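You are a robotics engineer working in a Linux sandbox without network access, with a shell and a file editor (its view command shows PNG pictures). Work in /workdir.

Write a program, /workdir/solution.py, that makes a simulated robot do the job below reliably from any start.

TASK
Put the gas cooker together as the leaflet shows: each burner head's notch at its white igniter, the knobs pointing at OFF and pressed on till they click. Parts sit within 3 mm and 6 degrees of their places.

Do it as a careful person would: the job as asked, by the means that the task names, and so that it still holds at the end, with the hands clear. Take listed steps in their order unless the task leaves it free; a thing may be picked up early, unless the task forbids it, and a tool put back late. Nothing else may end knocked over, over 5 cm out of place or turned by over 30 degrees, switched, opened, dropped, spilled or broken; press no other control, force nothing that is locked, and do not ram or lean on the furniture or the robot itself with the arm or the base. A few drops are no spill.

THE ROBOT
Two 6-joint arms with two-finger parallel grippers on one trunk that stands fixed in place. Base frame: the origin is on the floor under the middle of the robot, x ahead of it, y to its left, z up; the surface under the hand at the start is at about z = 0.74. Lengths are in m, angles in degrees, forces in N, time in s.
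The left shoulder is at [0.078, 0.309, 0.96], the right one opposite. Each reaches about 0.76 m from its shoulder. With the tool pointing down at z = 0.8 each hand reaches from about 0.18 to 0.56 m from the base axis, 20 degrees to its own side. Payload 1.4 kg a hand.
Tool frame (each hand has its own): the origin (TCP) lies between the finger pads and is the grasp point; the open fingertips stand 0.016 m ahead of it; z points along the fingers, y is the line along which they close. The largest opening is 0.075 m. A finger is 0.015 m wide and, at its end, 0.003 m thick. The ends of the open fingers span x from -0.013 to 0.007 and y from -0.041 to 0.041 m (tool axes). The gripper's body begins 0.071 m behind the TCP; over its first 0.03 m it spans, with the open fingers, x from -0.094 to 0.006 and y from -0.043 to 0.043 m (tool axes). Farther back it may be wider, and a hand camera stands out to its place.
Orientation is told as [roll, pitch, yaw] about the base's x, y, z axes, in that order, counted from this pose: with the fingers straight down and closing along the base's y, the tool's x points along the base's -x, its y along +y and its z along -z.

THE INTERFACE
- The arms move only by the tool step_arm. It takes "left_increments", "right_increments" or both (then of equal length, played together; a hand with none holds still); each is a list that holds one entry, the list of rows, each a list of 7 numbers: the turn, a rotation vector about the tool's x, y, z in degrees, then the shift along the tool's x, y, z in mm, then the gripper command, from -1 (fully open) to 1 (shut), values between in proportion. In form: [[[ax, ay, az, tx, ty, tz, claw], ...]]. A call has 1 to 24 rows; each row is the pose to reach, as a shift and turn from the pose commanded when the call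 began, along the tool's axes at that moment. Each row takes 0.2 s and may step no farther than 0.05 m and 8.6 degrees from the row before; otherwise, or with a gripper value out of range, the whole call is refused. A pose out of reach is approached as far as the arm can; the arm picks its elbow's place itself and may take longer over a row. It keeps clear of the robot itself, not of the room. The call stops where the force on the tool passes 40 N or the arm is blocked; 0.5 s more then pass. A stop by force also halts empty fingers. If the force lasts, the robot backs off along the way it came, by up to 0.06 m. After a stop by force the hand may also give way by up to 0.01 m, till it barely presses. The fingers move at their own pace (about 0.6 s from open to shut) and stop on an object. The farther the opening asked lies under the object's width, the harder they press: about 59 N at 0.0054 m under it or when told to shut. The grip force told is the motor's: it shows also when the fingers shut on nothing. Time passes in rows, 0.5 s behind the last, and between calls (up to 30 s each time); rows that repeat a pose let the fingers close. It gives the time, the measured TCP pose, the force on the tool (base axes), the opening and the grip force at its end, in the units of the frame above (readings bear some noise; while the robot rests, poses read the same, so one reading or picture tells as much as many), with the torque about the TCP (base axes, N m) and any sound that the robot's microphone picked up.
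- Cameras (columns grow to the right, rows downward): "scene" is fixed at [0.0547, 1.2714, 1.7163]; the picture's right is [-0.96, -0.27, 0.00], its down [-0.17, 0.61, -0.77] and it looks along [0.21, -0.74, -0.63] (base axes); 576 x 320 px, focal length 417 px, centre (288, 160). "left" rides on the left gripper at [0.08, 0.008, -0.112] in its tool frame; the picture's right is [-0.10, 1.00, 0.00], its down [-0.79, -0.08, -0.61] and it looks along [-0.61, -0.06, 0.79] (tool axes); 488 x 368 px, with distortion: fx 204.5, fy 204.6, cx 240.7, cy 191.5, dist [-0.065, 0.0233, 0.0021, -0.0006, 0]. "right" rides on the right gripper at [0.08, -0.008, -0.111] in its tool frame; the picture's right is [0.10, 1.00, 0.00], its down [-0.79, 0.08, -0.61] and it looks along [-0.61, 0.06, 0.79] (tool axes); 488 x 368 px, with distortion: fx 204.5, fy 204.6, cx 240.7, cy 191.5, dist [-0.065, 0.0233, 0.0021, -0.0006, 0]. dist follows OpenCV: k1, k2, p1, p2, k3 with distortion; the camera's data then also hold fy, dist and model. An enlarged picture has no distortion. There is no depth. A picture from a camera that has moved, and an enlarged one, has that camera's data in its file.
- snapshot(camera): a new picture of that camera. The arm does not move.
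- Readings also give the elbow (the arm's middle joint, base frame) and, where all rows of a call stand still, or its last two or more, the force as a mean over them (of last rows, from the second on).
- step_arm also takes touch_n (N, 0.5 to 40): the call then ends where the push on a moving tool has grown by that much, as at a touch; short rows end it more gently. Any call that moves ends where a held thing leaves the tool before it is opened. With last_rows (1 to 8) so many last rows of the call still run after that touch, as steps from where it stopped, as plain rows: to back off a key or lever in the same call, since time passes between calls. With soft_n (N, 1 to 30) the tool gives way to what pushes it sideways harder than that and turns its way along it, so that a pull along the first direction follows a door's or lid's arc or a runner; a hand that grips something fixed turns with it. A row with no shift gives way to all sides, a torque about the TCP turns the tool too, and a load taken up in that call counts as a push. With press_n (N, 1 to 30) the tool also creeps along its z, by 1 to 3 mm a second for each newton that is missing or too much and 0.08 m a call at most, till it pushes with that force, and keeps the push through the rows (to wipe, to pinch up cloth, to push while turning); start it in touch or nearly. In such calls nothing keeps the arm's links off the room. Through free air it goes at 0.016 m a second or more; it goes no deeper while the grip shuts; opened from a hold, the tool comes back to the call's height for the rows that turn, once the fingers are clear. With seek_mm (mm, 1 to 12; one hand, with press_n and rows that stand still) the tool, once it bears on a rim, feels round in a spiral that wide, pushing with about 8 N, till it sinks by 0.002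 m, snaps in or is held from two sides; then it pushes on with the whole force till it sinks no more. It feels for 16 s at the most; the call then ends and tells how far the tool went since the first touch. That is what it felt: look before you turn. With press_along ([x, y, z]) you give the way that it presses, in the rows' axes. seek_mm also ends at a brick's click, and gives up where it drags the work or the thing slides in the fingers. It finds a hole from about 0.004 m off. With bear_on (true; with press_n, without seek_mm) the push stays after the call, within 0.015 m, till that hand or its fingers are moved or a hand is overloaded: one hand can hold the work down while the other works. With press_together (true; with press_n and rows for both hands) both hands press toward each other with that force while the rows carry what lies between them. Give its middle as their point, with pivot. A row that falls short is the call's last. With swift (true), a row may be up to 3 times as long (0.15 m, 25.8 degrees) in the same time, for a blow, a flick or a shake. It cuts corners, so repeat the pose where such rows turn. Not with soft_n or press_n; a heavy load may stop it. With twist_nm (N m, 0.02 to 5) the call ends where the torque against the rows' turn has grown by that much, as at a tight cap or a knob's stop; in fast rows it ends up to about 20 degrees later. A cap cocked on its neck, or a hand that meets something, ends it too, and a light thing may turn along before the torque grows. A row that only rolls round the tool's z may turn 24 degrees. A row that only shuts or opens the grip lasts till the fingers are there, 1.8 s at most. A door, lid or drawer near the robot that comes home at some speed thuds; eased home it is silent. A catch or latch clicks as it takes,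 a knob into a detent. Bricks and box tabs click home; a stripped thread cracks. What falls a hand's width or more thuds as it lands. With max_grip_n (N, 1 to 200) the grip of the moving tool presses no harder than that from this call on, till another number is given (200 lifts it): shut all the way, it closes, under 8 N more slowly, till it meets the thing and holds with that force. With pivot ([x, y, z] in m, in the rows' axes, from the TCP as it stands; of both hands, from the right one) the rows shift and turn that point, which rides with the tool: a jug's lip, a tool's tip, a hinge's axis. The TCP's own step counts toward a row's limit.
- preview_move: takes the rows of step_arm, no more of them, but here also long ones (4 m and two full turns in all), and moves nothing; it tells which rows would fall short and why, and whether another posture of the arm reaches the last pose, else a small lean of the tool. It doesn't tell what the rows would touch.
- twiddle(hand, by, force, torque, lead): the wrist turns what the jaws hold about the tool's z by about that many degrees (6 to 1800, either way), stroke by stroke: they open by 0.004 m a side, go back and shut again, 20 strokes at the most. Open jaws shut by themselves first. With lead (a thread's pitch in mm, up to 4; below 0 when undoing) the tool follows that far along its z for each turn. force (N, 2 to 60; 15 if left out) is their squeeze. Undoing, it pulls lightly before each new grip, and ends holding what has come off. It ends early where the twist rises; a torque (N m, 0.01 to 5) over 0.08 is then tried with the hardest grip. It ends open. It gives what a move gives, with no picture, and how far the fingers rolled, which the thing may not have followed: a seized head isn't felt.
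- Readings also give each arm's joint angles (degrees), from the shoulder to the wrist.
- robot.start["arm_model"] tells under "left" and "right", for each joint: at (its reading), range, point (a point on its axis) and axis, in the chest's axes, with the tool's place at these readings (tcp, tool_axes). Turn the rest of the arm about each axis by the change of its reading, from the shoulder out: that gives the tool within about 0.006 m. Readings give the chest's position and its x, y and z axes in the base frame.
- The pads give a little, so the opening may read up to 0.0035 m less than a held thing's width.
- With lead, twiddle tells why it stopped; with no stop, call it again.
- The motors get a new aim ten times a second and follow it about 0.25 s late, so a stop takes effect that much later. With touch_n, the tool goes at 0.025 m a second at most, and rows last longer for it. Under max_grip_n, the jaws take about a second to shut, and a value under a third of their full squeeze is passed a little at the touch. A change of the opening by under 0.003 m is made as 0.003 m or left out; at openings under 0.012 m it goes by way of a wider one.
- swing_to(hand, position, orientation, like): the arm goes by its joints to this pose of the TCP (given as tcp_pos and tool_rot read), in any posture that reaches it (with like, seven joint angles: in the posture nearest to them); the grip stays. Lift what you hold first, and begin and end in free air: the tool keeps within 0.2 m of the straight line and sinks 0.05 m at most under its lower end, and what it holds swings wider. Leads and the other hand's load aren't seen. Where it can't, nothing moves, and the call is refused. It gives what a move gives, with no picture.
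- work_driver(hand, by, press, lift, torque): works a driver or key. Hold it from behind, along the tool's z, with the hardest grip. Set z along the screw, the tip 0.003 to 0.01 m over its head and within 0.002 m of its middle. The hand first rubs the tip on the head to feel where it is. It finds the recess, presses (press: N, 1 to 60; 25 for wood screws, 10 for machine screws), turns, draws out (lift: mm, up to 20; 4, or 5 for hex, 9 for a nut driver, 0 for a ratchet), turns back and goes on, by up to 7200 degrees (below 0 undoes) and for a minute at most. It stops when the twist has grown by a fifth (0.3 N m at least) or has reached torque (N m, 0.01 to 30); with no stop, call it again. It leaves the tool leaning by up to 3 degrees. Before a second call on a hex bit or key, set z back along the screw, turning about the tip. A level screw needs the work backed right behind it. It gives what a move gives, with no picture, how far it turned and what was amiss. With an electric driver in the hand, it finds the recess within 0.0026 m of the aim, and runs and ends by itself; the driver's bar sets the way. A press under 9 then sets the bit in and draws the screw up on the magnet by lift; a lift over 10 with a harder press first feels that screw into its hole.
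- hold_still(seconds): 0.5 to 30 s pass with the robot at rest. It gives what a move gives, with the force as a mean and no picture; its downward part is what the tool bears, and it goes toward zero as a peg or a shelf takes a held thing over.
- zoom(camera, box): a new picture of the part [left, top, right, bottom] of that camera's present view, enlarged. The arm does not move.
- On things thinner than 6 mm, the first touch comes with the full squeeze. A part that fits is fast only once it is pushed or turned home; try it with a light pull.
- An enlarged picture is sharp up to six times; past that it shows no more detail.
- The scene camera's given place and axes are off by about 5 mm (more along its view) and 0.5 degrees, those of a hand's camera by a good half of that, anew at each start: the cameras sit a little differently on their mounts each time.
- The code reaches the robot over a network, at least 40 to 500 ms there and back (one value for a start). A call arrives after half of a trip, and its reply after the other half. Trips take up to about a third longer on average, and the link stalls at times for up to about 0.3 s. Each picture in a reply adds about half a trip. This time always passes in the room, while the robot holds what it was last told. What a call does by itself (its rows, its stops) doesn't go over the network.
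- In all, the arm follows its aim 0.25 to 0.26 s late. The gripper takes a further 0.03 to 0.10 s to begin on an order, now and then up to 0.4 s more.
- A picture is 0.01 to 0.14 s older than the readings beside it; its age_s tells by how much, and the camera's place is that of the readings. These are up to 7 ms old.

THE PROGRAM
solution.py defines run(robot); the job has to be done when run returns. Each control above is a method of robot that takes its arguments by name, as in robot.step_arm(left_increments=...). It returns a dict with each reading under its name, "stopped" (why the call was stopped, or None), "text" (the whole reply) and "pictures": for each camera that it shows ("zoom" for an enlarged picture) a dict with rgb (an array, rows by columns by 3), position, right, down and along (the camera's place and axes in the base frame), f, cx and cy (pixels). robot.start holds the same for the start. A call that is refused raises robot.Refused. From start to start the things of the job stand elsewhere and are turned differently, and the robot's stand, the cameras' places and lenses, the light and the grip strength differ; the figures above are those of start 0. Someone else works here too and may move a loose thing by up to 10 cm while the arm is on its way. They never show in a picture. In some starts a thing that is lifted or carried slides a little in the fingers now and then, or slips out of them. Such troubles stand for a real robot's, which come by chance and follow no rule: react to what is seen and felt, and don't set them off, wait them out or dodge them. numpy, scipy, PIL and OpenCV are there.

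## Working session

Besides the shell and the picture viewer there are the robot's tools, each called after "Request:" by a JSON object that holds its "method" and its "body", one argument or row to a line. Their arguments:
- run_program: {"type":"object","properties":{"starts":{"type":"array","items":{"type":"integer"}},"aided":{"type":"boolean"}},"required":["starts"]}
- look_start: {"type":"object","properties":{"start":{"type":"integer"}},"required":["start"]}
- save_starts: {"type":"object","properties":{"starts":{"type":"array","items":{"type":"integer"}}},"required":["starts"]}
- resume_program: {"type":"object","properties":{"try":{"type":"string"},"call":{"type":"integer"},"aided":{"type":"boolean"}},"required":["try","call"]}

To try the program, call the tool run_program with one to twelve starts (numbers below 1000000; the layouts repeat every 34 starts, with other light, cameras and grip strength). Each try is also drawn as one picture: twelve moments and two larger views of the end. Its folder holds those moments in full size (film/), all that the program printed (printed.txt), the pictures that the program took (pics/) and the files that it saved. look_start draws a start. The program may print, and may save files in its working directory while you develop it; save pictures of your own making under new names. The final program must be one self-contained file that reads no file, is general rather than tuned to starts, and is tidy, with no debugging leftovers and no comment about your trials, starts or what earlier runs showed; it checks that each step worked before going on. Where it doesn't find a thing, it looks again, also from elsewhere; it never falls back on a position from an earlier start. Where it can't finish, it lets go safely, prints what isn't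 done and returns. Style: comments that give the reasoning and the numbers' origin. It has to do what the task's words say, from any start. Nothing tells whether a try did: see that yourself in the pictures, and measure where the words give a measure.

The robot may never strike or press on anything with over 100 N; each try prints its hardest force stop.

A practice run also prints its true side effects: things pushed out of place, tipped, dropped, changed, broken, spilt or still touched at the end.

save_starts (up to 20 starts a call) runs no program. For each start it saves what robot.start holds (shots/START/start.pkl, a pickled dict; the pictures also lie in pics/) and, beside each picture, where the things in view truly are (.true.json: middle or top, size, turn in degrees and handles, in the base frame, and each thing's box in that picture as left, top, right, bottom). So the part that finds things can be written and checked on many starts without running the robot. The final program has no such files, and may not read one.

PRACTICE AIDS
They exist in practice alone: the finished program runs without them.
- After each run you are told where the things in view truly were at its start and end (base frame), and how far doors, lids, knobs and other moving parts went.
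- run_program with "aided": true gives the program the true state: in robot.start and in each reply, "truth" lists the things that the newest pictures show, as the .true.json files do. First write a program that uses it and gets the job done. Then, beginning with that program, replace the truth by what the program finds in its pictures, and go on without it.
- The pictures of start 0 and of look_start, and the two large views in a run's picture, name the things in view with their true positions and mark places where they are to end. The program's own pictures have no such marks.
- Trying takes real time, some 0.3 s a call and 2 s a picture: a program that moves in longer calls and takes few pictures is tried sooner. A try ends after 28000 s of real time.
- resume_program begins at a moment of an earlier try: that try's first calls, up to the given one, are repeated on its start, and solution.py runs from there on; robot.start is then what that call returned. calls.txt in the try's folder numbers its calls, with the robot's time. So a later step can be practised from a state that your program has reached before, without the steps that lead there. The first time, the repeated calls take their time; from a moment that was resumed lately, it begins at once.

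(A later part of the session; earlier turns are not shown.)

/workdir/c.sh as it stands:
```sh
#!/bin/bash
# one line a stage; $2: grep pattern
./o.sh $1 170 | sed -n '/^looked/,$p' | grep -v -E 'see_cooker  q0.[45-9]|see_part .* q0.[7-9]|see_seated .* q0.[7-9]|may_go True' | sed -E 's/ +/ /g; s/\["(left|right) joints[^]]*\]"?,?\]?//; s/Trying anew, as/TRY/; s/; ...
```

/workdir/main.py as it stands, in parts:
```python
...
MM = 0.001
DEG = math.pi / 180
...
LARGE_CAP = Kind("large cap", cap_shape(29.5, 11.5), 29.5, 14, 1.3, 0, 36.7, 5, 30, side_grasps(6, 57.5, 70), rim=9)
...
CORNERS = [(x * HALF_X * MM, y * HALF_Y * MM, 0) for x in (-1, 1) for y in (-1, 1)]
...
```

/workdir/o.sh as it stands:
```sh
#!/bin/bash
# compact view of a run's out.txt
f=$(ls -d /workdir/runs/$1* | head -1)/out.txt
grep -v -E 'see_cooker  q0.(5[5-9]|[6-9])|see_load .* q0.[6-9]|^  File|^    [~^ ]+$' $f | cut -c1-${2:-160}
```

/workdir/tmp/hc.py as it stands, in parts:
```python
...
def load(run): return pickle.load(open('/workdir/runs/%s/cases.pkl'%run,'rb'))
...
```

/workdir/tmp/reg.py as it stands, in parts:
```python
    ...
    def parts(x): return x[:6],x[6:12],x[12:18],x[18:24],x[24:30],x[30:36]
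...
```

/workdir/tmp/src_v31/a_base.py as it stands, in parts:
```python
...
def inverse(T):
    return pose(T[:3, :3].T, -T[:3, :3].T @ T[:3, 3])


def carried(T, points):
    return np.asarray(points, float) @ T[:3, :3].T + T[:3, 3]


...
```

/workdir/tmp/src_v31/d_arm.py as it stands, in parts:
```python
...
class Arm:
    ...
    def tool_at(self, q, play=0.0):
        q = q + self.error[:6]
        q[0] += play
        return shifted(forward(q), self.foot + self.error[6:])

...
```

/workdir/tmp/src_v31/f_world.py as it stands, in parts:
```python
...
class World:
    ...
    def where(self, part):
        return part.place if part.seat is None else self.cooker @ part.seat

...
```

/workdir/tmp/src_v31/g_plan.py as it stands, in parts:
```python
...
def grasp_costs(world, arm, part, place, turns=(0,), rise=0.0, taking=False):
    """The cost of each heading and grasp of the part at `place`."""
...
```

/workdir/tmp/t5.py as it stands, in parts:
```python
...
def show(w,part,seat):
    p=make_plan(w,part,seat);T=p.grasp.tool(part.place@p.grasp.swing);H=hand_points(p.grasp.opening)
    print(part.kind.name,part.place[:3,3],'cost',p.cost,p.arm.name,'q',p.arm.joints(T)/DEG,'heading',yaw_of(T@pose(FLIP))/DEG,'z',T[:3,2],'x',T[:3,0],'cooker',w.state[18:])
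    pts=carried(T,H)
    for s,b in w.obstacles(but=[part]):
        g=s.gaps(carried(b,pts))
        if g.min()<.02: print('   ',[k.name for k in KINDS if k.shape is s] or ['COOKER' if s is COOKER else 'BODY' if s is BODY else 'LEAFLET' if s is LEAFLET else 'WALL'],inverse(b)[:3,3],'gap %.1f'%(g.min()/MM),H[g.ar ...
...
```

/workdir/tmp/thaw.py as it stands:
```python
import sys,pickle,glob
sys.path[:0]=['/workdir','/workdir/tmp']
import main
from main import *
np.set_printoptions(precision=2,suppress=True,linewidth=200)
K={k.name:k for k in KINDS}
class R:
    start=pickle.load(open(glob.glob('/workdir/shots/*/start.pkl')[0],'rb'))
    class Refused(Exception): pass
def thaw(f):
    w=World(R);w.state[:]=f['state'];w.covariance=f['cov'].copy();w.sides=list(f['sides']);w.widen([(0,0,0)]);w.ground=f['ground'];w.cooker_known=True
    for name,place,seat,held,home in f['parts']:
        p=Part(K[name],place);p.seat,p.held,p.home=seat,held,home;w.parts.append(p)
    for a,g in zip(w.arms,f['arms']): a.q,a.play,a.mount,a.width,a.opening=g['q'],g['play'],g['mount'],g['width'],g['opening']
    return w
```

```bash
cd /workdir; export PYTHONPATH=$PYTHONPATH:tmp; cat > tmp/t9.py <<'E'
from thaw import *
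import t5
P=pickle.load(open('runs/031_start44/plans.pkl','rb'))
done=0
for p in P:
    w=thaw(p['world']);part=w.parts[p['part']]
    if part.kind is LARGE_CAP and not done:
        done=1;t5.show(w,part,p['seat'])
        print([(q.kind.name,w.where(q)[:3,3].round(3).tolist()) for q in w.parts])
        for arm in w.arms:
            c=grasp_costs(w,arm,part,part.place,taking=True);i=np.argsort(c,None)[:12]
            print(arm.name,[(int(a)*10,int(b),round(float(c[a,b]),1)) for a,b in zip(*np.unravel_index(i,c.shape))])
E
python tmp/t9.py; grep -n -E "cost|TRY|Trying|INSPECT" runs/031_start44/out.txt | cut -c1-150 | head -24; ls runs/031_start44/ov | grep see_part | tail -22 | tr '\n' ' '
```

```text
large cap [0.224 0.253 0.74 ] cost 3.6278877317855294 left q [ 16.616  25.219 145.182  23.635  20.209 -48.66 ] heading 69.97397195045977 z [-0.145 -0.397 -0.906] x [-0.31  -0.852  0.423] cooker [ 0.423  0.103 -1.58 ]
    ['COOKER'] [0.423 0.103 0.802] gap 4.5 [-61.5 -50.  -33. ]
    ['BODY'] [0. 0. 0.] gap 9.2 [  8.3  65.  -71. ]
[('flame ring', [0.463, 0.205, 0.83]), ('large head', [0.463, 0.204, 0.81]), ('knob', [0.191, 0.111, 0.74]), ('small head', [0.461, 0.001, 0.81]), ('large cap', [0.224, 0.253, 0.74]), ('knob', [0.223, 0.175, 0.74]), ('tray', [0.461, 0.001, 0.802]), ('small cap', [0.421, -0.177, 0.74]), ('pan support', [0.509, -0.332, 0.74]), ('tray', [0.463, 0.204, 0.802]), ('pan support', [0.446, 0.46, 0.74])]
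left [(70, 0, 2.1), (70, 1, 2.6), (80, 0, 8.6), (350, 0, inf), (350, 1, inf), (350, 2, inf), (350, 3, inf), (350, 4, inf), (350, 5, inf), (350, 6, inf), (350, 7, inf), (340, 0, inf)]
right [(100, 7, 12.1), (350, 0, inf), (350, 1, inf), (350, 2, inf), (350, 3, inf), (350, 4, inf), (350, 5, inf), (350, 6, inf), (350, 7, inf), (340, 0, inf), (340, 1, inf), (340, 2, inf)]
4:tray left cost 0.9 lean 42 span 4 swing 0 from [0.248, 0.508, 0.74] tilt 0  t=85
24:tray right cost 0.4 lean 42 span 4 swing 0 from [0.284, -0.272, 0.74] tilt 0  t=115
45:large head left cost 8.4 lean 34 span 57 swing 0 from [0.237, -0.078, 0.74] tilt 0 via [0.34 0.53] t=155
54:large head left cost 0.1 lean 0 span 57 swing 0 from [0.34, 0.53, 0.74] tilt 0  t=194
76:small head left cost 2.6 lean 12 span 45 swing 0 from [0.208, 0.36, 0.74] tilt 0 via [0.28 0.51] t=232
85:small head left cost 0.3 lean 12 span 45 swing 0 from [0.28, 0.51, 0.74] tilt 0  t=256
116:Trying anew, as the small head is not seen in the fingers.
119:INSPECT t=315
129:small head left cost 0.3 lean 12 span 45 swing 0 from [0.28, 0.51, 0.74] tilt 0  t=324
151:flame ring left cost 4.9 lean 6 span 18 swing 0 from [0.228, 0.031, 0.74] tilt 0  t=365
173:large cap left cost 3.6 lean 25 span 58 swing 0 from [0.224, 0.253, 0.74] tilt 0  t=396
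180:Trying anew, as something keeps the hand from the large cap.
181:INSPECT t=409
194:large cap left cost 6.4 lean 25 span 58 swing 0 from [0.223, 0.249, 0.74] tilt 0  t=425
201:Trying anew, as something keeps the hand from the large cap.
202:INSPECT t=441
215:large cap left cost 9.3 lean 25 span 58 swing 0 from [0.222, 0.248, 0.74] tilt 0  t=455
223:Trying anew, as something keeps the hand from the large cap.
224:INSPECT t=471
243:small head left cost 0.2 lean 12 span 45 swing 0 from [0.462, 0.0, 0.81] tilt 0 ASIDE t=495
251:small head left cost 0.3 lean 12 span 45 swing 0 from [0.3, 0.51, 0.74] tilt 0  t=519
272:Trying anew, as the small head is not seen in the fingers.
275:INSPECT t=566
285:small head left cost 0.3 lean 12 span 45 swing 0 from [0.26, 0.55, 0.74] tilt 0  t=577
166_see_part.png 183_see_part.png 184_see_part.png 201_see_part.png 202_see_part.png 215_see_part.png 216_see_part.png 229_see_part.png 230_see_part.png 249_see_part.png 250_see_part.png 253_see_part.png 254_see_part.png 279_see_part.png 280_see_part.png 300_see_part.png 301_see_part.png 314_see_part.png 315_see_part.png 328_see_part.png 329_see_part.png 330_see_part.png 
```

```bash
cd /workdir; export PYTHONPATH=$PYTHONPATH:tmp; cat > tmp/t10.py <<'E'
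from thaw import *
P=pickle.load(open('runs/031_start44/plans.pkl','rb'))
p=[p for p in P if p['world']['parts'][p['part']][0]=='large cap'][0]
w=thaw(p['world']);arm=w.arms[0]
for q in ([16.4,22.6,145.6,26.3,21.9,-48.7],[16.616,25.219,145.182,23.635,20.209,-48.66]):
    T=arm.tool_at(np.array(q)*DEG);print(T[:3,3],carried(inverse(T)@w.cooker,CORNERS)/MM)
L=pickle.load(open('runs/031_start44/log.pkl','rb'))
ims=[l['pics'][0]['rgb'][...,::-1] for l in L if l['n'] in (201,202)]
L=pickle.load(open('runs/031_start57/log.pkl','rb'))
ims+=[l['pics'][0]['rgb'][...,::-1] for l in L if l['n'] in (274,285,331,713)]
cv2.imwrite('tmp/m.png',np.vstack([np.hstack(ims[i:i+3]) for i in range(0,6,3)]))
E
python tmp/t10.py; sed -n '96,118p;224,242p' runs/031_start44/out.txt | cut -c1-170
```

```text
[0.22 0.25 0.78] [[ -52.75  -55.42  -56.1 ]
 [-127.14 -290.94  -90.65]
 [ 278.08 -184.41  110.9 ]
 [ 203.69 -419.93   76.36]]
[0.23 0.26 0.76] [[ -43.83  -54.94  -63.76]
 [-119.22 -290.05  -98.92]
 [ 291.44 -185.81   92.58]
 [ 216.05 -420.93   57.43]]
     138_see_cooker  q0.62 k0.00 [-0.0 0.3 -0.5|0.2 -0.3 0.1]
   miss [-1.0 -3.7 12.0|-0.8 0.7 -0.2]
     139_see_load small head q0.58 k0.56 [0.0 -0.0 0.0|-0.1 -0.0 -0.0]
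     141_see_cooker  q0.61 k0.00 [-0.1 0.4 -0.4|0.2 -0.4 0.0]
   miss [0.3 -2.3 13.7|-0.6 0.4 -0.2]
     142_see_load small head q0.60 k0.55 [-0.1 -0.1 0.1|-0.0 0.0 0.1]
     144_see_cooker  q0.64 k0.00 [-0.1 0.3 -0.4|0.2 -0.4 0.0]
   miss [-0.1 -1.9 14.1|-0.6 0.4 -0.0]
     145_see_load small head q0.58 k0.41 [0.1 0.0 -0.1|0.0 -0.0 -0.2]
     147_see_cooker  q0.64 k0.00 [-0.1 0.3 -0.4|0.2 -0.3 0.0]
   miss [0.2 -0.6 14.3|-0.1 0.1 -0.2]
     148_see_load small head q0.53 k0.42 [0.0 0.0 -0.0|-0.0 -0.1 0.1]
     150_see_cooker  q0.63 k0.00 [-0.3 0.6 -0.2|0.1 -0.3 -0.2]
   miss [0.9 0.4 11.0|0.0 -0.1 0.0]
   rub
     151_see_load small head q0.54 k0.46 [-0.1 -0.0 0.1|0.0 0.1 -0.0]
     153_see_cooker  q0.39 k0.00 [0.3 0.8 -2.4|-0.1 0.2 -0.1]
   miss [-0.9 -0.4 11.3|0.1 -0.5 0.3]
   press 4
     154_see_load small head q0.44 k0.31 [0.0 0.0 0.0|0.1 -0.2 0.1]
Trying anew, as the small head is not seen in the fingers.
     155_see_load small head q0.73 k0.80 [0.1 0.1 -0.1|0.2 -0.2 0.0]
   release small head [0.279, 0.509, 0.739] tilt 0 lean 12
INSPECT t=471
     232_see_cooker  q0.65 k0.29 [-0.3 0.1 0.7|-0.2 0.1 -0.1]
     233_see_seated flame ring q0.82 k0.00 [0.2 0.0 0.2|-0.3 0.0 0.0]
   SEATED flame ring [0.1 -0.0 0.0|-0.3 0.0 0.0]
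     235_see_cooker  q0.64 k0.00 [0.0 0.3 0.1|0.2 -0.0 0.2]
     236_see_seated small head q0.72 k0.87 [0.5 0.5 0.1|0.2 -0.1 -6.3]
   SEATED small head [0.6 0.6 0.0|0.2 -0.1 -6.3]
     238_see_cooker  q0.68 k0.00 [-0.4 0.2 0.7|-0.2 -0.1 0.0]
     239_see_seated small head q0.82 k0.83 [0.6 0.7 0.1|0.4 -0.0 -6.2]
   SEATED small head [0.6 0.7 0.0|0.4 -0.0 -6.2]
     241_see_cooker  q0.57 k0.00 [0.1 0.5 -0.1|-0.0 -0.3 0.0]
     242_see_seated small head q0.66 k0.88 [0.7 0.6 -0.1|0.3 -0.3 -6.1]
   SEATED small head [0.7 0.6 0.0|0.3 -0.3 -6.1]
     244_see_cooker  q0.67 k0.00 [-0.4 0.1 0.5|0.0 0.1 -0.1]
     245_see_seated tray q0.73 k0.00 [0.2 0.1 -0.2|-0.3 -0.1 -0.0]
   SEATED tray [0.2 -0.0 0.0|-0.3 -0.1 -0.0]
     247_see_cooker  q0.70 k0.00 [-0.5 1.3 -0.9|-0.0 -0.4 0.1]
     248_see_seated tray q0.74 k0.00 [-0.1 0.1 -0.5|-0.5 -0.3 -0.0]
   SEATED tray [0.2 0.2 0.0|-0.5 -0.3 -0.0]
```

View /workdir/tmp/m.png

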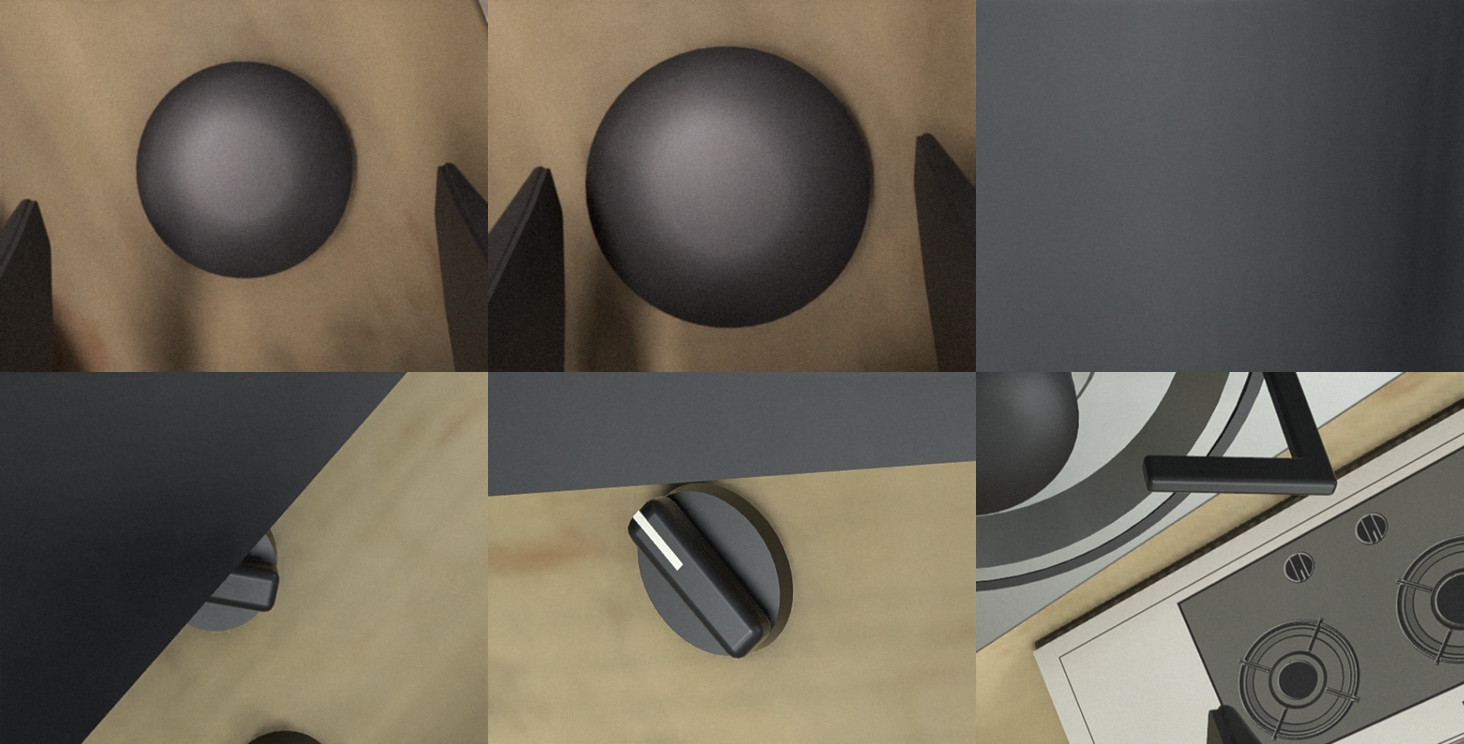

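```bash
cd /workdir; ./c.sh 031_start59 "ring|large cap" 900; echo; ./c.sh 031_start58 "small head|small cap" 900; echo;  grep -c rub runs/031_*/out.txt | tr '\n' ' '; sed -n '215,223p' runs/031_start44/out.txt | cut -c1-220; for s in 46 42 37; do ./c.sh 031_start$s "TRY" 700; done
```

```text
flame ring left cost 1.5 lean 24 span 57 from [0.445, -0.036, 0.74] t=223 at [0.6 -0.0 0.8|-0.1 0.1 -0.0] held [-0.5 0.1 1.7|-0.9 0.3 -0.1] width 57.1 [1.3 -0.1 33.8|0.5 -0.9 -0.4] [-1.1 -0.8 14.0|-0.4 -0.1 0.2] [1.5 0.3 3.8|-0.0 0.2 -0.3] press 4 [1.3 1.8 0.6|-0.4 -0.3 0.0] SEATED flame ring [1.3 1.5 0.0|-0.0 0.1 0.0]
large cap left cost 1.5 lean 24 span 58 from [0.342, 0.359, 0.74] t=273 at [-0.0 0.4 -0.3|0.1 0.1 0.2] held [-0.9 -0.1 -0.6|0.4 0.2 0.2] width 57.7 [0.9 1.0 29.9|0.7 0.2 -0.1] [-0.1 -0.3 11.0|0.3 -0.1 -0.1] [0.4 0.4 4.0|0.0 -0.1 -0.0] rub [-0.4 1.1 0.1|-0.2 -0.0 -0.2] SEATED large cap [-0.4 1.2 0.0|-0.2 0.0 -0.0]
INSPECT t=637 SEATED pan support [-1.2 0.3 0.0|0.4 -0.2 0.1] SEATED pan support [0.7 -1.0 0.0|-0.0 -0.2 -0.1] SEATED small cap [0.3 -0.9 0.0|0.2 -0.0 0.0] SEATED large cap [-0.1 0.2 0.0|0.0 0.1 0.0] SEATED tray [0.3 0.1 0.0|0.1 0.1 0.0] SEATED tray [0.1 -0.2 0.0|0.0 -0.0 -0.0] The cooker is put together. real 1777s

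small head left cost 0.4 lean 24 span 45 from [0.339, 0.526, 0.74] t=196 at [0.4 -0.7 0.3|0.2 0.1 0.1] held [-0.0 0.3 1.0|0.7 0.0 0.3] width 44.8 [0.1 3.8 43.5|0.9 0.8 0.3] [0.5 1.0 19.3|0.2 -0.0 0.2] [0.3 -0.5 8.9|0.1 0.0 -0.3] press 4 [0.1 0.6 0.6|-0.0 0.1 -0.3] SEATED small head [0.3 0.8 0.0|0.0 0.2 -0.4]
small cap left cost 1.5 lean 24 span 46 from [0.3, 0.017, 0.74] t=296 220_see_part small cap q0.67 k0.00 [0.2 0.6 2.1|-0.6 0.4 -0.0] at [-0.7 -0.7 0.2|0.0 0.2 -0.0] held [0.1 -0.3 0.5|-0.9 0.2 -0.0] width 45.6 [0.4 -2.3 31.3|0.1 -0.7 -0.3] [-2.7 -0.2 6.0|0.2 0.1 0.0] [-2.8 0.0 6.8|0.1 0.2 -0.0] [-2.1 -0.5 8.0|-0.0 0.1 0.0] [-0.7 0.8 8.1|0.0 0.1 0.2] [1.4 -0.9 4.2|-0.3 -0.3 0.0] rub [1.1 -0.5 2.9|0.8 0.3 -0.1] press 4 [0.1 0.1 -0.1|0.3 -0.2 -0.1] SEATED small cap [0.0 0.1 0.0|0.3 -0.2 0.6]
INSPECT t=539 384_see_seated pan support q0.68 k0.65 [-1.3 -0.4 0.5|0.0 0.2 -0.1] SEATED pan support [-1.0 -0.6 0.0|0.0 0.2 -0.1] 387_see_seated pan support q0.69 k0.66 [0.1 0.8 0.8|-0.0 0.1 -0.1] SEATED pan support [0.4 0.3 0.0|-0.0 0.1 -0.1] SEATED small cap [2.5 -1.7 0.0|-0.4 -0.7 0.0] SEATED large cap [-0.1 0.4 0.0|-0.2 -0.3 -0.0] SEATED tray [-0.4 -0.3 0.0|-0.1 0.0 0.0] SEATED tray [-0.0 0.1 0.0|0.5 0.2 -0.0] The cooker is put together. real 1224s

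runs/031_start37/out.txt:2 runs/031_start38/out.txt:2 runs/031_start40/out.txt:3 runs/031_start42/out.txt:2 runs/031_start44/out.txt:2 runs/031_start46/out.txt:0 runs/031_start47/out.txt:3 runs/031_start53/out.txt:6 runs/031_start54/out.txt:5 runs/031_start57/out.txt:0 runs/031_start58/out.txt:6 runs/031_start59/out.txt:10 large cap left cost 9.3 lean 25 span 58 swing 0 from [0.222, 0.248, 0.74] tilt 0  t=455
     229_see_part large cap q0.93 k0.00 [-0.1 1.3 0.1|-0.2 0.2 0.0]
   may_go True
     230_see_part large cap q0.89 k0.00 [1.4 -1.2 -0.4|-0.2 0.3 0.0]
    lag [-0.62  3.74 -0.2  -4.77 -0.85 -1.25] q [ 15.7  22.2 145.4  26.8  20.8 -49.1] ["left joints allow a turn about the tool's z of: [60.0, -30.0]"]
    lag [-0.92  3.54  0.68 -4.67 -1.45 -1.55] q [ 16.   22.4 145.5  26.7  21.4 -48.8] ["left joints allow a turn about the tool's z of: [60.0, -20.0]"]
    lag [-1.02  3.54  0.58 -4.57 -1.65 -1.55] q [ 16.1  22.4 145.6  26.6  21.6 -48.8] ["left joints allow a turn about the tool's z of: [60.0, -20.0]"]
    lag [-1.12  1.4   0.57 -2.52 -1.65 -1.45] q [ 16.2  22.2 145.5  27.   21.6 -48.9] ["left joints allow a turn about the tool's z of: [80.0, -20.0]"]
Trying anew, as something keeps the hand from the large cap.
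flame ring left cost 3.4 lean 25 span 57 from [0.213, 0.112, 0.74] t=246 !! 256.5 None ["left hand out of reach, approached as far as the arm can: row 7 (row 7: the arm would meet the robot's body; short by 0.008 m and 0.0 degrees)", "left TRY out of reach.
large cap left cost 1.8 lean 12 span 58 from [0.231, 0.402, 0.74] t=319 may_go False TRY the robot's body is in the way.
knob left cost 4.1 lean 12 span 34 from [0.216, 0.249, 0.74] t=481 !! 493.0 None ["left hand out of reach, approached as far as the arm can: row 1 (row 1: the arm would meet the robot's body; short by 0.003 m and 1.0 degrees)", "left TRY out of reach.
large head left cost 2.2 lean 25 span 57 from [0.187, -0.033, 0.74] t=191 may_go False TRY the robot's body is in the way.
large head left cost 3.2 lean 25 span 57 from [0.186, -0.031, 0.74] via [0.34 0.41] t=200 may_go False TRY the robot's body is in the way.
pan support right cost 1.4 lean 34 span 3 from [0.563, -0.392, 0.74] t=368 244_see_part pan support q0.68 k0.62 [2.2 1.6 1.6|-0.3 0.2 0.2] at [-0.4 -0.8 0.2|0.1 0.1 -0.2] held [0.1 0.0 0.3|-0.4 -0.1 0.0] width 3.5 lag [ 0.29 0.68 -2.82 0.57 0.19 -0.13] q [ 24.6 60.6 28.9 55.6 -13.8 -19.2] 'head pan, tilt: 246_see_load pan support q0.29 k0.43 [1.5 -0.7 -8.5|1.6 -0.3 0.7] TRY the pan support is not seen in the fingers. lag [ 0.14 -0.15 0.62 -2.31 0.23 0.22] q [ -3.6 2.5 145.2 -2.9 0.8 3.9] 'head pan, tilt release pan support [0.424, -0.331, 0.74] tilt 1 lean 42
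```

```bash
cd /workdir && ls && wc -l src/*.py main.py && cat build.sh && cat dev_solution.py
```

```text
__pycache__
build.sh
c.sh
dev.py
dev_solution.py
geo.py
harness.py
kin.py
main.py
mont.py
o.sh
pics
runs
shots
solution.py
src
start0
sum.sh
tmp
vis.py
   122 src/a_base.py
   267 src/b_shapes.py
   241 src/c_vision.py
   257 src/d_arm.py
   146 src/e_kinds.py
   178 src/f_world.py
   221 src/g_plan.py
   256 src/h_eyes.py
   345 src/i_job.py
  2033 main.py
  4066 total
#!/bin/bash
cat /workdir/src/[a-z]_*.py > /workdir/main.py
import sys; sys.path.insert(0,'/workdir')
import os,harness
DROPS={}
def body(robot):
    n=int(os.getcwd().split('start')[-1]) if 'start' in os.getcwd() else None
    print('cwd',os.getcwd(),'start',n)
    if n in DROPS: harness.DROP['p']=DROPS[n]
    harness.main.run(robot)
run=harness.logged(body)
```

```bash
cd /workdir && cat src/a_base.py src/b_shapes.py
```

```text
"""Put the gas cooker together.

Every thing is known by its outline.  The hand cameras fit these outlines to their pictures, which
gives a thing's pose relative to the camera to a few tenths of a millimetre.  The arms' own readings
are off by up to a centimetre, so they only carry the hand from one look to the next: each grasp and
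each placing is steered by what the camera sees of the part and of its seat.

Poses are 4 x 4 matrices, lengths are metres and angles radians; shapes are written in millimetres.
"""
import math
import re
from contextlib import contextmanager, suppress
from functools import cached_property

import cv2
import numpy as np
from scipy.spatial import ConvexHull

cv2.setNumThreads(1)

MM = 0.001
DEG = math.pi / 180
TABLE = 0.74                # height of the table, from the task
HOB = TABLE + 0.0623        # height of the cooker's top sheet
HIGH_UP = TABLE + 0.25      # hands at this height pass over everything
UP = np.array([0.0, 0.0, 1.0])


class Trouble(Exception):
    """A step did not work; the caller looks again and tries anew."""


class Stuck(Exception):
    """There is no way to go on."""


# ---------------------------------------------------------------- poses

def pose(rotation=None, position=(0, 0, 0)):
    T = np.eye(4)
    if rotation is not None:
        T[:3, :3] = rotation
    T[:3, 3] = position
    return T


def turn(vector):
    return cv2.Rodrigues(np.asarray(vector, float))[0]


def turn_x(a):
    c, s = math.cos(a), math.sin(a)
    return np.array([[1, 0, 0], [0, c, -s], [0, s, c]])


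def turn_y(a):
    c, s = math.cos(a), math.sin(a)
    return np.array([[c, 0, s], [0, 1, 0], [-s, 0, c]])


def turn_z(a):
    c, s = math.cos(a), math.sin(a)
    return np.array([[c, -s, 0], [s, c, 0], [0, 0, 1]])


def inverse(T):
    return pose(T[:3, :3].T, -T[:3, :3].T @ T[:3, 3])


def carried(T, points):
    return np.asarray(points, float) @ T[:3, :3].T + T[:3, 3]


def from_vector(x):
    """The pose with shift x[:3] and rotation vector x[3:]."""
    return pose(turn(x[3:]), x[:3])


def to_vector(T):
    R = T[:3, :3]
    axis = np.array([R[2, 1] - R[1, 2], R[0, 2] - R[2, 0], R[1, 0] - R[0, 1]]) / 2
    sine = np.linalg.norm(axis)
    return np.r_[T[:3, 3], axis * math.atan2(sine, (np.trace(R) - 1) / 2) / max(sine, 1e-12)]


def between(A, B):
    """B as seen from A, as a vector."""
    return to_vector(inverse(A) @ B)


def flat(x, y, z, yaw=0.0):
    return pose(turn_z(yaw), (x, y, z))


def yaw_of(T):
    return math.atan2(T[1, 0] - T[0, 1], T[0, 0] + T[1, 1])


def tilt_of(T):
    return math.acos(min(1.0, T[2, 2]))


def shifted(T, shift):
    return pose(T[:3, :3], T[:3, 3] + shift)


def raised(T, height):
    return shifted(T, height * UP)


def hand_down(heading, lean=0.0):
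    """Fingers down, the camera behind them as seen along `heading`, their tips leaning ahead."""
    return turn_z(heading) @ turn_y(math.pi - lean)


def grid(reach, step):
    """Level shifts that fill a disc."""
    n = int(reach / step + 0.5)
    x, y = np.mgrid[-n:n + 1, -n:n + 1].reshape(2, -1) * step
    return np.c_[x, y, 0 * x][np.hypot(x, y) < reach + step / 2]


# ---------------------------------------------------------------- shapes

class Shape:
    """Edges that show in a picture, and solids that hide edges and stand in the hand's way."""

    def __init__(self):
        self.arcs, self.lines, self.sides, self.fillets, self.tubes, self.hulls = [], [], [], [], [], []

    def arc(self, radius, z, centre=(0, 0), gap=0.0, weight=1.0, under=False):
        """A level circle, left open for `gap` to each side of its -y; one `under` a thing shows only from below."""
        self.arcs.append((np.array([*centre, z]) * MM, radius * MM, gap, weight, under))

    def path(self, *points, weight=1.0, key=0):
        """Straight edges; `key` is 1 for those that tell how the thing is turned."""
        points = np.array(points, float) * MM
        self.lines += [(a, b, weight, key) for a, b in zip(points, points[1:])]

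    def tube(self, radius, low, high, centre=(0, 0), bore=0.0, weight=1.0):
        """An upright cylinder; with a weight, its two side outlines count as edges."""
        self.tubes.append(np.array([*centre, bore, radius, low, high]) * MM)
        if weight:
            self.sides.append((np.array(centre) * MM, radius * MM, low * MM, high * MM, weight))

    def solid(self, corners):
        planes = ConvexHull(np.array(corners, float) * MM).equations
        self.hulls.append(np.unique(planes.round(7), axis=0))

    def box(self, low, high, yaw=0.0):
        self.solid([turn_z(yaw) @ (x, y, z) for x in (low[0], high[0])
                    for y in (low[1], high[1]) for z in (low[2], high[2])])

    def spigot(self, radius, high, bore=0.0):
        """The chamfered boss under a part.  Its face tells a part that lies upside down."""
        self.tube(radius, 1.5, high, bore=bore, weight=0.5)
        self.arc(radius, 1.5, weight=0.5)
        self.arc(radius - 1.5, 0, weight=2, under=True)

    def handle(self, half_x, half_y, low, high, radius):
        """A bar with rounded edges.  It tells the turn only but for a half, so its key is 0.5."""
        x, y, z = half_x - radius, half_y - radius, high - radius
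        corners = np.array([(x, y, z), (-x, y, z), (-x, -y, z), (x, -y, z)])
        for a, b in zip(corners, np.roll(corners, 1, 0)):
            self.fillets += [(a * MM, b * MM, radius * MM, np.sign(a + b)),
                             (a * MM, np.r_[a[:2], low + radius] * MM, radius * MM, np.sign(a) * (1, 1, 0))]
        rims = [c + radius * np.sign(c) * axis for c in corners for axis in np.eye(3)]
        self.solid(rims + [(*rim[:2], low) for rim in rims])

    def sample(self, eye, step):
        """Rows of point (3), direction (3), weight and key, `step` apart along all edges."""
        def spread(length):
            n = max(1, round(length / step))
            return (np.arange(n) + 0.5) / n

        rows = [np.zeros((0, 8))]
        for centre, radius, gap, weight, under in self.arcs:
            if under and eye[2] > centre[2]:
                continue
            span = 2 * (math.pi - gap)
            a = gap - math.pi / 2 + span * spread(radius * span)
            c, s, o = np.cos(a), np.sin(a), 0 * a
            rows.append(np.column_stack([centre + radius * np.column_stack([c, s, o]), -s, c, o, o + weight, o]))
        lines = list(self.lines)
        for centre, radius, low, high, weight in self.sides:
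            dx, dy = eye[:2] - centre
            if math.hypot(dx, dy) > 1.1 * radius:
                for side in (-1, 1):
                    a = math.atan2(dy, dx) + side * math.acos(radius / math.hypot(dx, dy))
                    foot = np.array([centre[0] + radius * math.cos(a), centre[1] + radius * math.sin(a), low])
                    lines.append((foot, foot + (high - low) * UP, weight, 0))
        for a, b, radius, outward in self.fillets:      # a rounded edge shows where the line of sight grazes it
            side = np.cross(b - a, eye - a)
            side *= radius / np.linalg.norm(side)
            lines += [(a + s, b + s, 1.0, 0.5) for s in (side, -side) if (s * outward >= 0).all()]
        for a, b, weight, key in lines:
            length = np.linalg.norm(b - a)
            t = spread(length)[:, None]
            rows.append(np.hstack([a + t * (b - a), 0 * t + [*(b - a) / length, weight, key]]))
        return np.vstack(rows)

    def hides(self, points, eye, grow):
        """Which points lie behind the solids, grown by `grow`, as seen from the eye."""
        ray = eye - points
        hidden = np.zeros(len(points), bool)
        rise = np.where(np.abs(ray[:, 2]) < 1e-9, 1e-9, ray[:, 2])
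        run = (ray[:, :2] ** 2).sum(1) + 1e-12
        for x, y, bore, radius, low, high in self.tubes:
            a, b = (low - grow - points[:, 2]) / rise, (high + grow - points[:, 2]) / rise
            enter, leave = np.maximum(np.minimum(a, b), 0), np.minimum(np.maximum(a, b), 1)
            start = points[:, :2] - (x, y)
            nearest = np.clip(-(start * ray[:, :2]).sum(1) / run, enter, leave)
            r = np.linalg.norm(start + np.array([nearest, enter, leave])[..., None] * ray[:, :2], axis=2)
            hidden |= (leave > enter) & (r[0] < radius + grow) & (r[1:].max(0) > (bore - grow if bore else -1))
        for planes in self.hulls:
            rate = ray @ planes[:, :3].T
            rate[np.abs(rate) < 1e-12] = 1e-12
            t = (grow - points @ planes[:, :3].T - planes[:, 3]) / rate
            hidden |= np.where(rate < 0, t, 0).max(1, initial=0) < np.where(rate > 0, t, 1).min(1, initial=1)
        return hidden

    def gaps(self, points):
        """A lower bound of each point's distance from the solids."""
        gap = np.full(len(points), 1.0)
        for x, y, bore, radius, low, high in self.tubes:
            r = np.hypot(points[:, 0] - x, points[:, 1] - y)
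            across = np.maximum(r - radius, bore - r) if bore else r - radius
            gap = np.minimum(gap, np.maximum(across, np.maximum(points[:, 2] - high, low - points[:, 2])))
        for planes in self.hulls:
            gap = np.minimum(gap, (points @ planes[:, :3].T + planes[:, 3]).max(1))
        return gap


# All sizes below were measured in enlarged pictures of the things themselves.
# The cooker's frame: middle of the top sheet, +y from the knobs to the burners (toward OFF).
LARGE, SMALL = (-102.0, 39.5), (102.0, 39.5)            # the burners' axes
SPINDLES = (-46.0, -86.5), (46.0, -86.5)
HALF_X, HALF_Y = 196.2, 124.7


def cooker_shape():
    s = Shape()
    x, y = HALF_X, HALF_Y
    s.path((-x, -y, 0), (x, -y, 0), (x, y, 0), (-x, y, 0), (-x, -y, 0), weight=0.4)
    s.box((-x, -y, -62), (x, y, 0))
    s.box((x, 62, -30), (x + 31, 78, -14))              # the gas pipe
    for centre, cup, igniter in ((LARGE, 20, 28), (SMALL, 16, 22)):
        mouth = cup - 3.6
        for radius, z, weight in ((34, 0, 0.5), (34, 4, 1), (32, 6, 1), (cup, 6, 0.5), (cup, 20, 1),
                                  (mouth, 20, 1), (mouth - 1.5, 18.5, 1)):
            s.arc(radius, z, centre, weight=weight)
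        s.tube(34, 0, 4, centre)
        s.tube(32, 0, 6, centre, weight=0)
        s.tube(cup, 6, 20, centre, bore=mouth)
        s.tube(mouth, 0, 18.5, centre, bore=mouth - 1.5, weight=0)
        s.tube(2.25, 6, 28, (centre[0], centre[1] - igniter))
        s.tube(1.0, 28, 33, (centre[0], centre[1] - igniter), weight=0)
    for x, y in SPINDLES:
        for radius, z in ((11, 0), (11, 3), (1.8, 14.5)):
            s.arc(radius, z, (x, y))
        s.tube(11, 0, 3, (x, y), weight=0)
        s.tube(2.8, 3, 12.5, (x, y))
        s.path((x, y + 22, 0), (x + 4.45, y + 33, 0), (x - 4.45, y + 33, 0), (x, y + 22, 0))
    return s


def tray_shape():
    s = Shape()
    for radius, z, weight in ((68, 14, 1), (63.4, 14, 1), (54.5, 3, 1), (34.6, 3, 1), (34.6, 0, 0.5)):
        s.arc(radius, z, weight=weight)
    s.tube(54.5, 0, 3, bore=34.6, weight=0)
    for bore, radius, low, high in ((57, 59.5, 3, 6), (60.2, 62.5, 7, 10), (63.4, 66.5, 11.5, 14)):
        s.tube(radius, low, high, bore=bore, weight=0)  # the sloping wall, in steps
    return s


def head_shape(radius, mouth, notch, spigot):
    """The notch is at -y."""
    s = Shape()
    gap = math.asin(notch / radius)
    rim, back = -radius * math.cos(gap), 4.4 - radius
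    s.arc(radius, 26, gap=gap)
    s.arc(radius, 13, gap=gap, weight=0.5)
    s.arc(mouth, 26)
    s.arc(mouth - 1.2, 24.8)
    s.arc(mouth - 1.2, 19, weight=0.5)
    for z in (13, 26):
        s.path((-notch, rim, z), (-notch, back, z), (notch, back, z), (notch, rim, z), weight=2, key=1)
    s.tube(radius, 13, 26, bore=mouth)
    s.tube(mouth, 13, 24.8, bore=mouth - 1.2, weight=0)
    s.tube(mouth, 13, 19, weight=0)
    s.spigot(spigot, 13)
    s.arc(radius - 0.9, 12, gap=gap, under=True)
    return s


def ring_shape():
    s = Shape()
    for radius, z, weight in ((29, 15, 1), (29, 6, 0.5), (13.1, 15, 1), (11.9, 13.8, 1), (11.9, 0, 0.3)):
        s.arc(radius, z, weight=weight)
    s.tube(29, 6, 15, bore=13.1)
    s.tube(16, 0, 13.8, bore=11.9, weight=0)
    s.spigot(17.5, 6, bore=11.9)
    return s


def cap_shape(radius, spigot):
    s = Shape()
    s.arc(radius, 12)
    s.arc(radius, 6)
    s.tube(radius, 6, 12)
    s.tube(radius / 2, 6, 14, weight=0)                 # the dome
    s.spigot(spigot, 6)
    return s


def support_shape():
    """The four arms lie along x and y."""
    s = Shape()
    for radius in (73, 69.6):
        s.arc(radius, 0)
        s.arc(radius, 12)
    s.tube(73, 0, 12, bore=69.6, weight=0)
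    profile = (78, 0), (78, 59), (37.4, 59), (37.4, 50.5), (71.6, 50.5), (71.6, 12)
    for yaw in np.arange(4) * 90 * DEG:
        s.box((71.6, -1.55, 0), (78, 1.55, 59), yaw)
        s.box((37.4, -1.55, 50.5), (78, 1.55, 59), yaw)
        for y in (-1.55, 1.55):
            s.path(*[turn_z(yaw) @ (x, y, z) for x, z in profile], key=1)
    return s


def knob_shape():
    """The white line is at +y."""
    s = Shape()
    s.arc(16.88, 8.94)
    s.arc(17.87, 0)
    s.arc(3, 0, weight=2, under=True)
    s.tube(16.88, 0, 8.94, weight=0)
    s.handle(5.65, 16.5, 8.94, 20.7, 2.35)
    s.path(*[(x, y, 21.05) for x, y in ((-1.06, 3.9), (-1.06, 16.45), (1.06, 16.45), (1.06, 3.9), (-1.06, 3.9))],
           weight=2, key=1)
    return s


# A finger in the tool's frame: x, z and how thick it is there.  The first row is the corner of
# its tip on the camera's side, which is the lowest point of a hand that leans.
FINGER = np.array([(6.5, 16, 3.1), (-6, 16, 3.1), (-26, -11.5, 7.8), (7, -11.5, 7.8),
                   (8.3, -54, 24.4), (-58, -54, 24.4), (-92, -71, 30), (8.3, -71, 30)])
# By touch, its back is fuller than it looks.
FINGER_BACK = np.array([(-33, -16, 9), (-50, -28, 13), (-73, -38, 17), (-92, -54, 24), (-92, -71, 30)])
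TIP = np.array([FINGER[0, 0], 0, FINGER[0, 1]]) * MM


def finger_edges(width):
    """The outlines of the fingers that their own camera sees."""
    s = Shape()
    half = width / MM / 2
    for side in (-1, 1):
        for chain in (((6.6, 3.1, 15.8), (7, 7.8, -11.5), (8.3, 24.4, -54)),
                      ((6.5, 0.2, 16), (-6, 0, 15.3), (-38.4, 0.7, -28.5))):
            s.path(*[(x, side * (half + y), z) for x, y, z in chain])
    return s


def hand_shape(width):
    """What of the hand hides things from its own camera."""
    s = Shape()
    half = width / MM / 2
    for side in (-1, 1):
        for rows in (FINGER[:4], FINGER[2:6], FINGER[4:]):
            s.solid([(x, side * (half + y), z) for x, z, thick in rows for y in (0, thick)])
    s.box((-95, -70, -110), (8, 70, -68))
    return s


def hand_points(width):
    """Points all over the fingers, the gripper's body and the camera, to keep clear of things."""
    corners = np.vstack([FINGER[[7, 4, 3, 0, 1]], FINGER_BACK])
    rim = [a + t * (b - a) for a, b in zip(corners, corners[1:]) for t in np.arange(4) / 4]
    points = [(x, side * (width / MM / 2 + y), z) for x, z, thick in rim for y in (0, thick) for side in (-1, 1)]
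    points += [(x, y, z) for x in (-94, -44, 6) for y in (-43, 0, 43) for z in (-71, -101)]
    points += [turn_z(a) @ (r, 0, z) - (44, 0, 0) for r, z in ((43, -120), (43, -140), (31, -170), (31, -205))
               for a in np.arange(8) * 45 * DEG]
    points += [(x, y, z) for x, z in ((91, -105), (103, -123), (84, -141), (69, -122)) for y in (-23, 0, 23)]
    points += [(x, 0, -118) for x in (20, 35, 50)]
    return np.array(points) * MM
```

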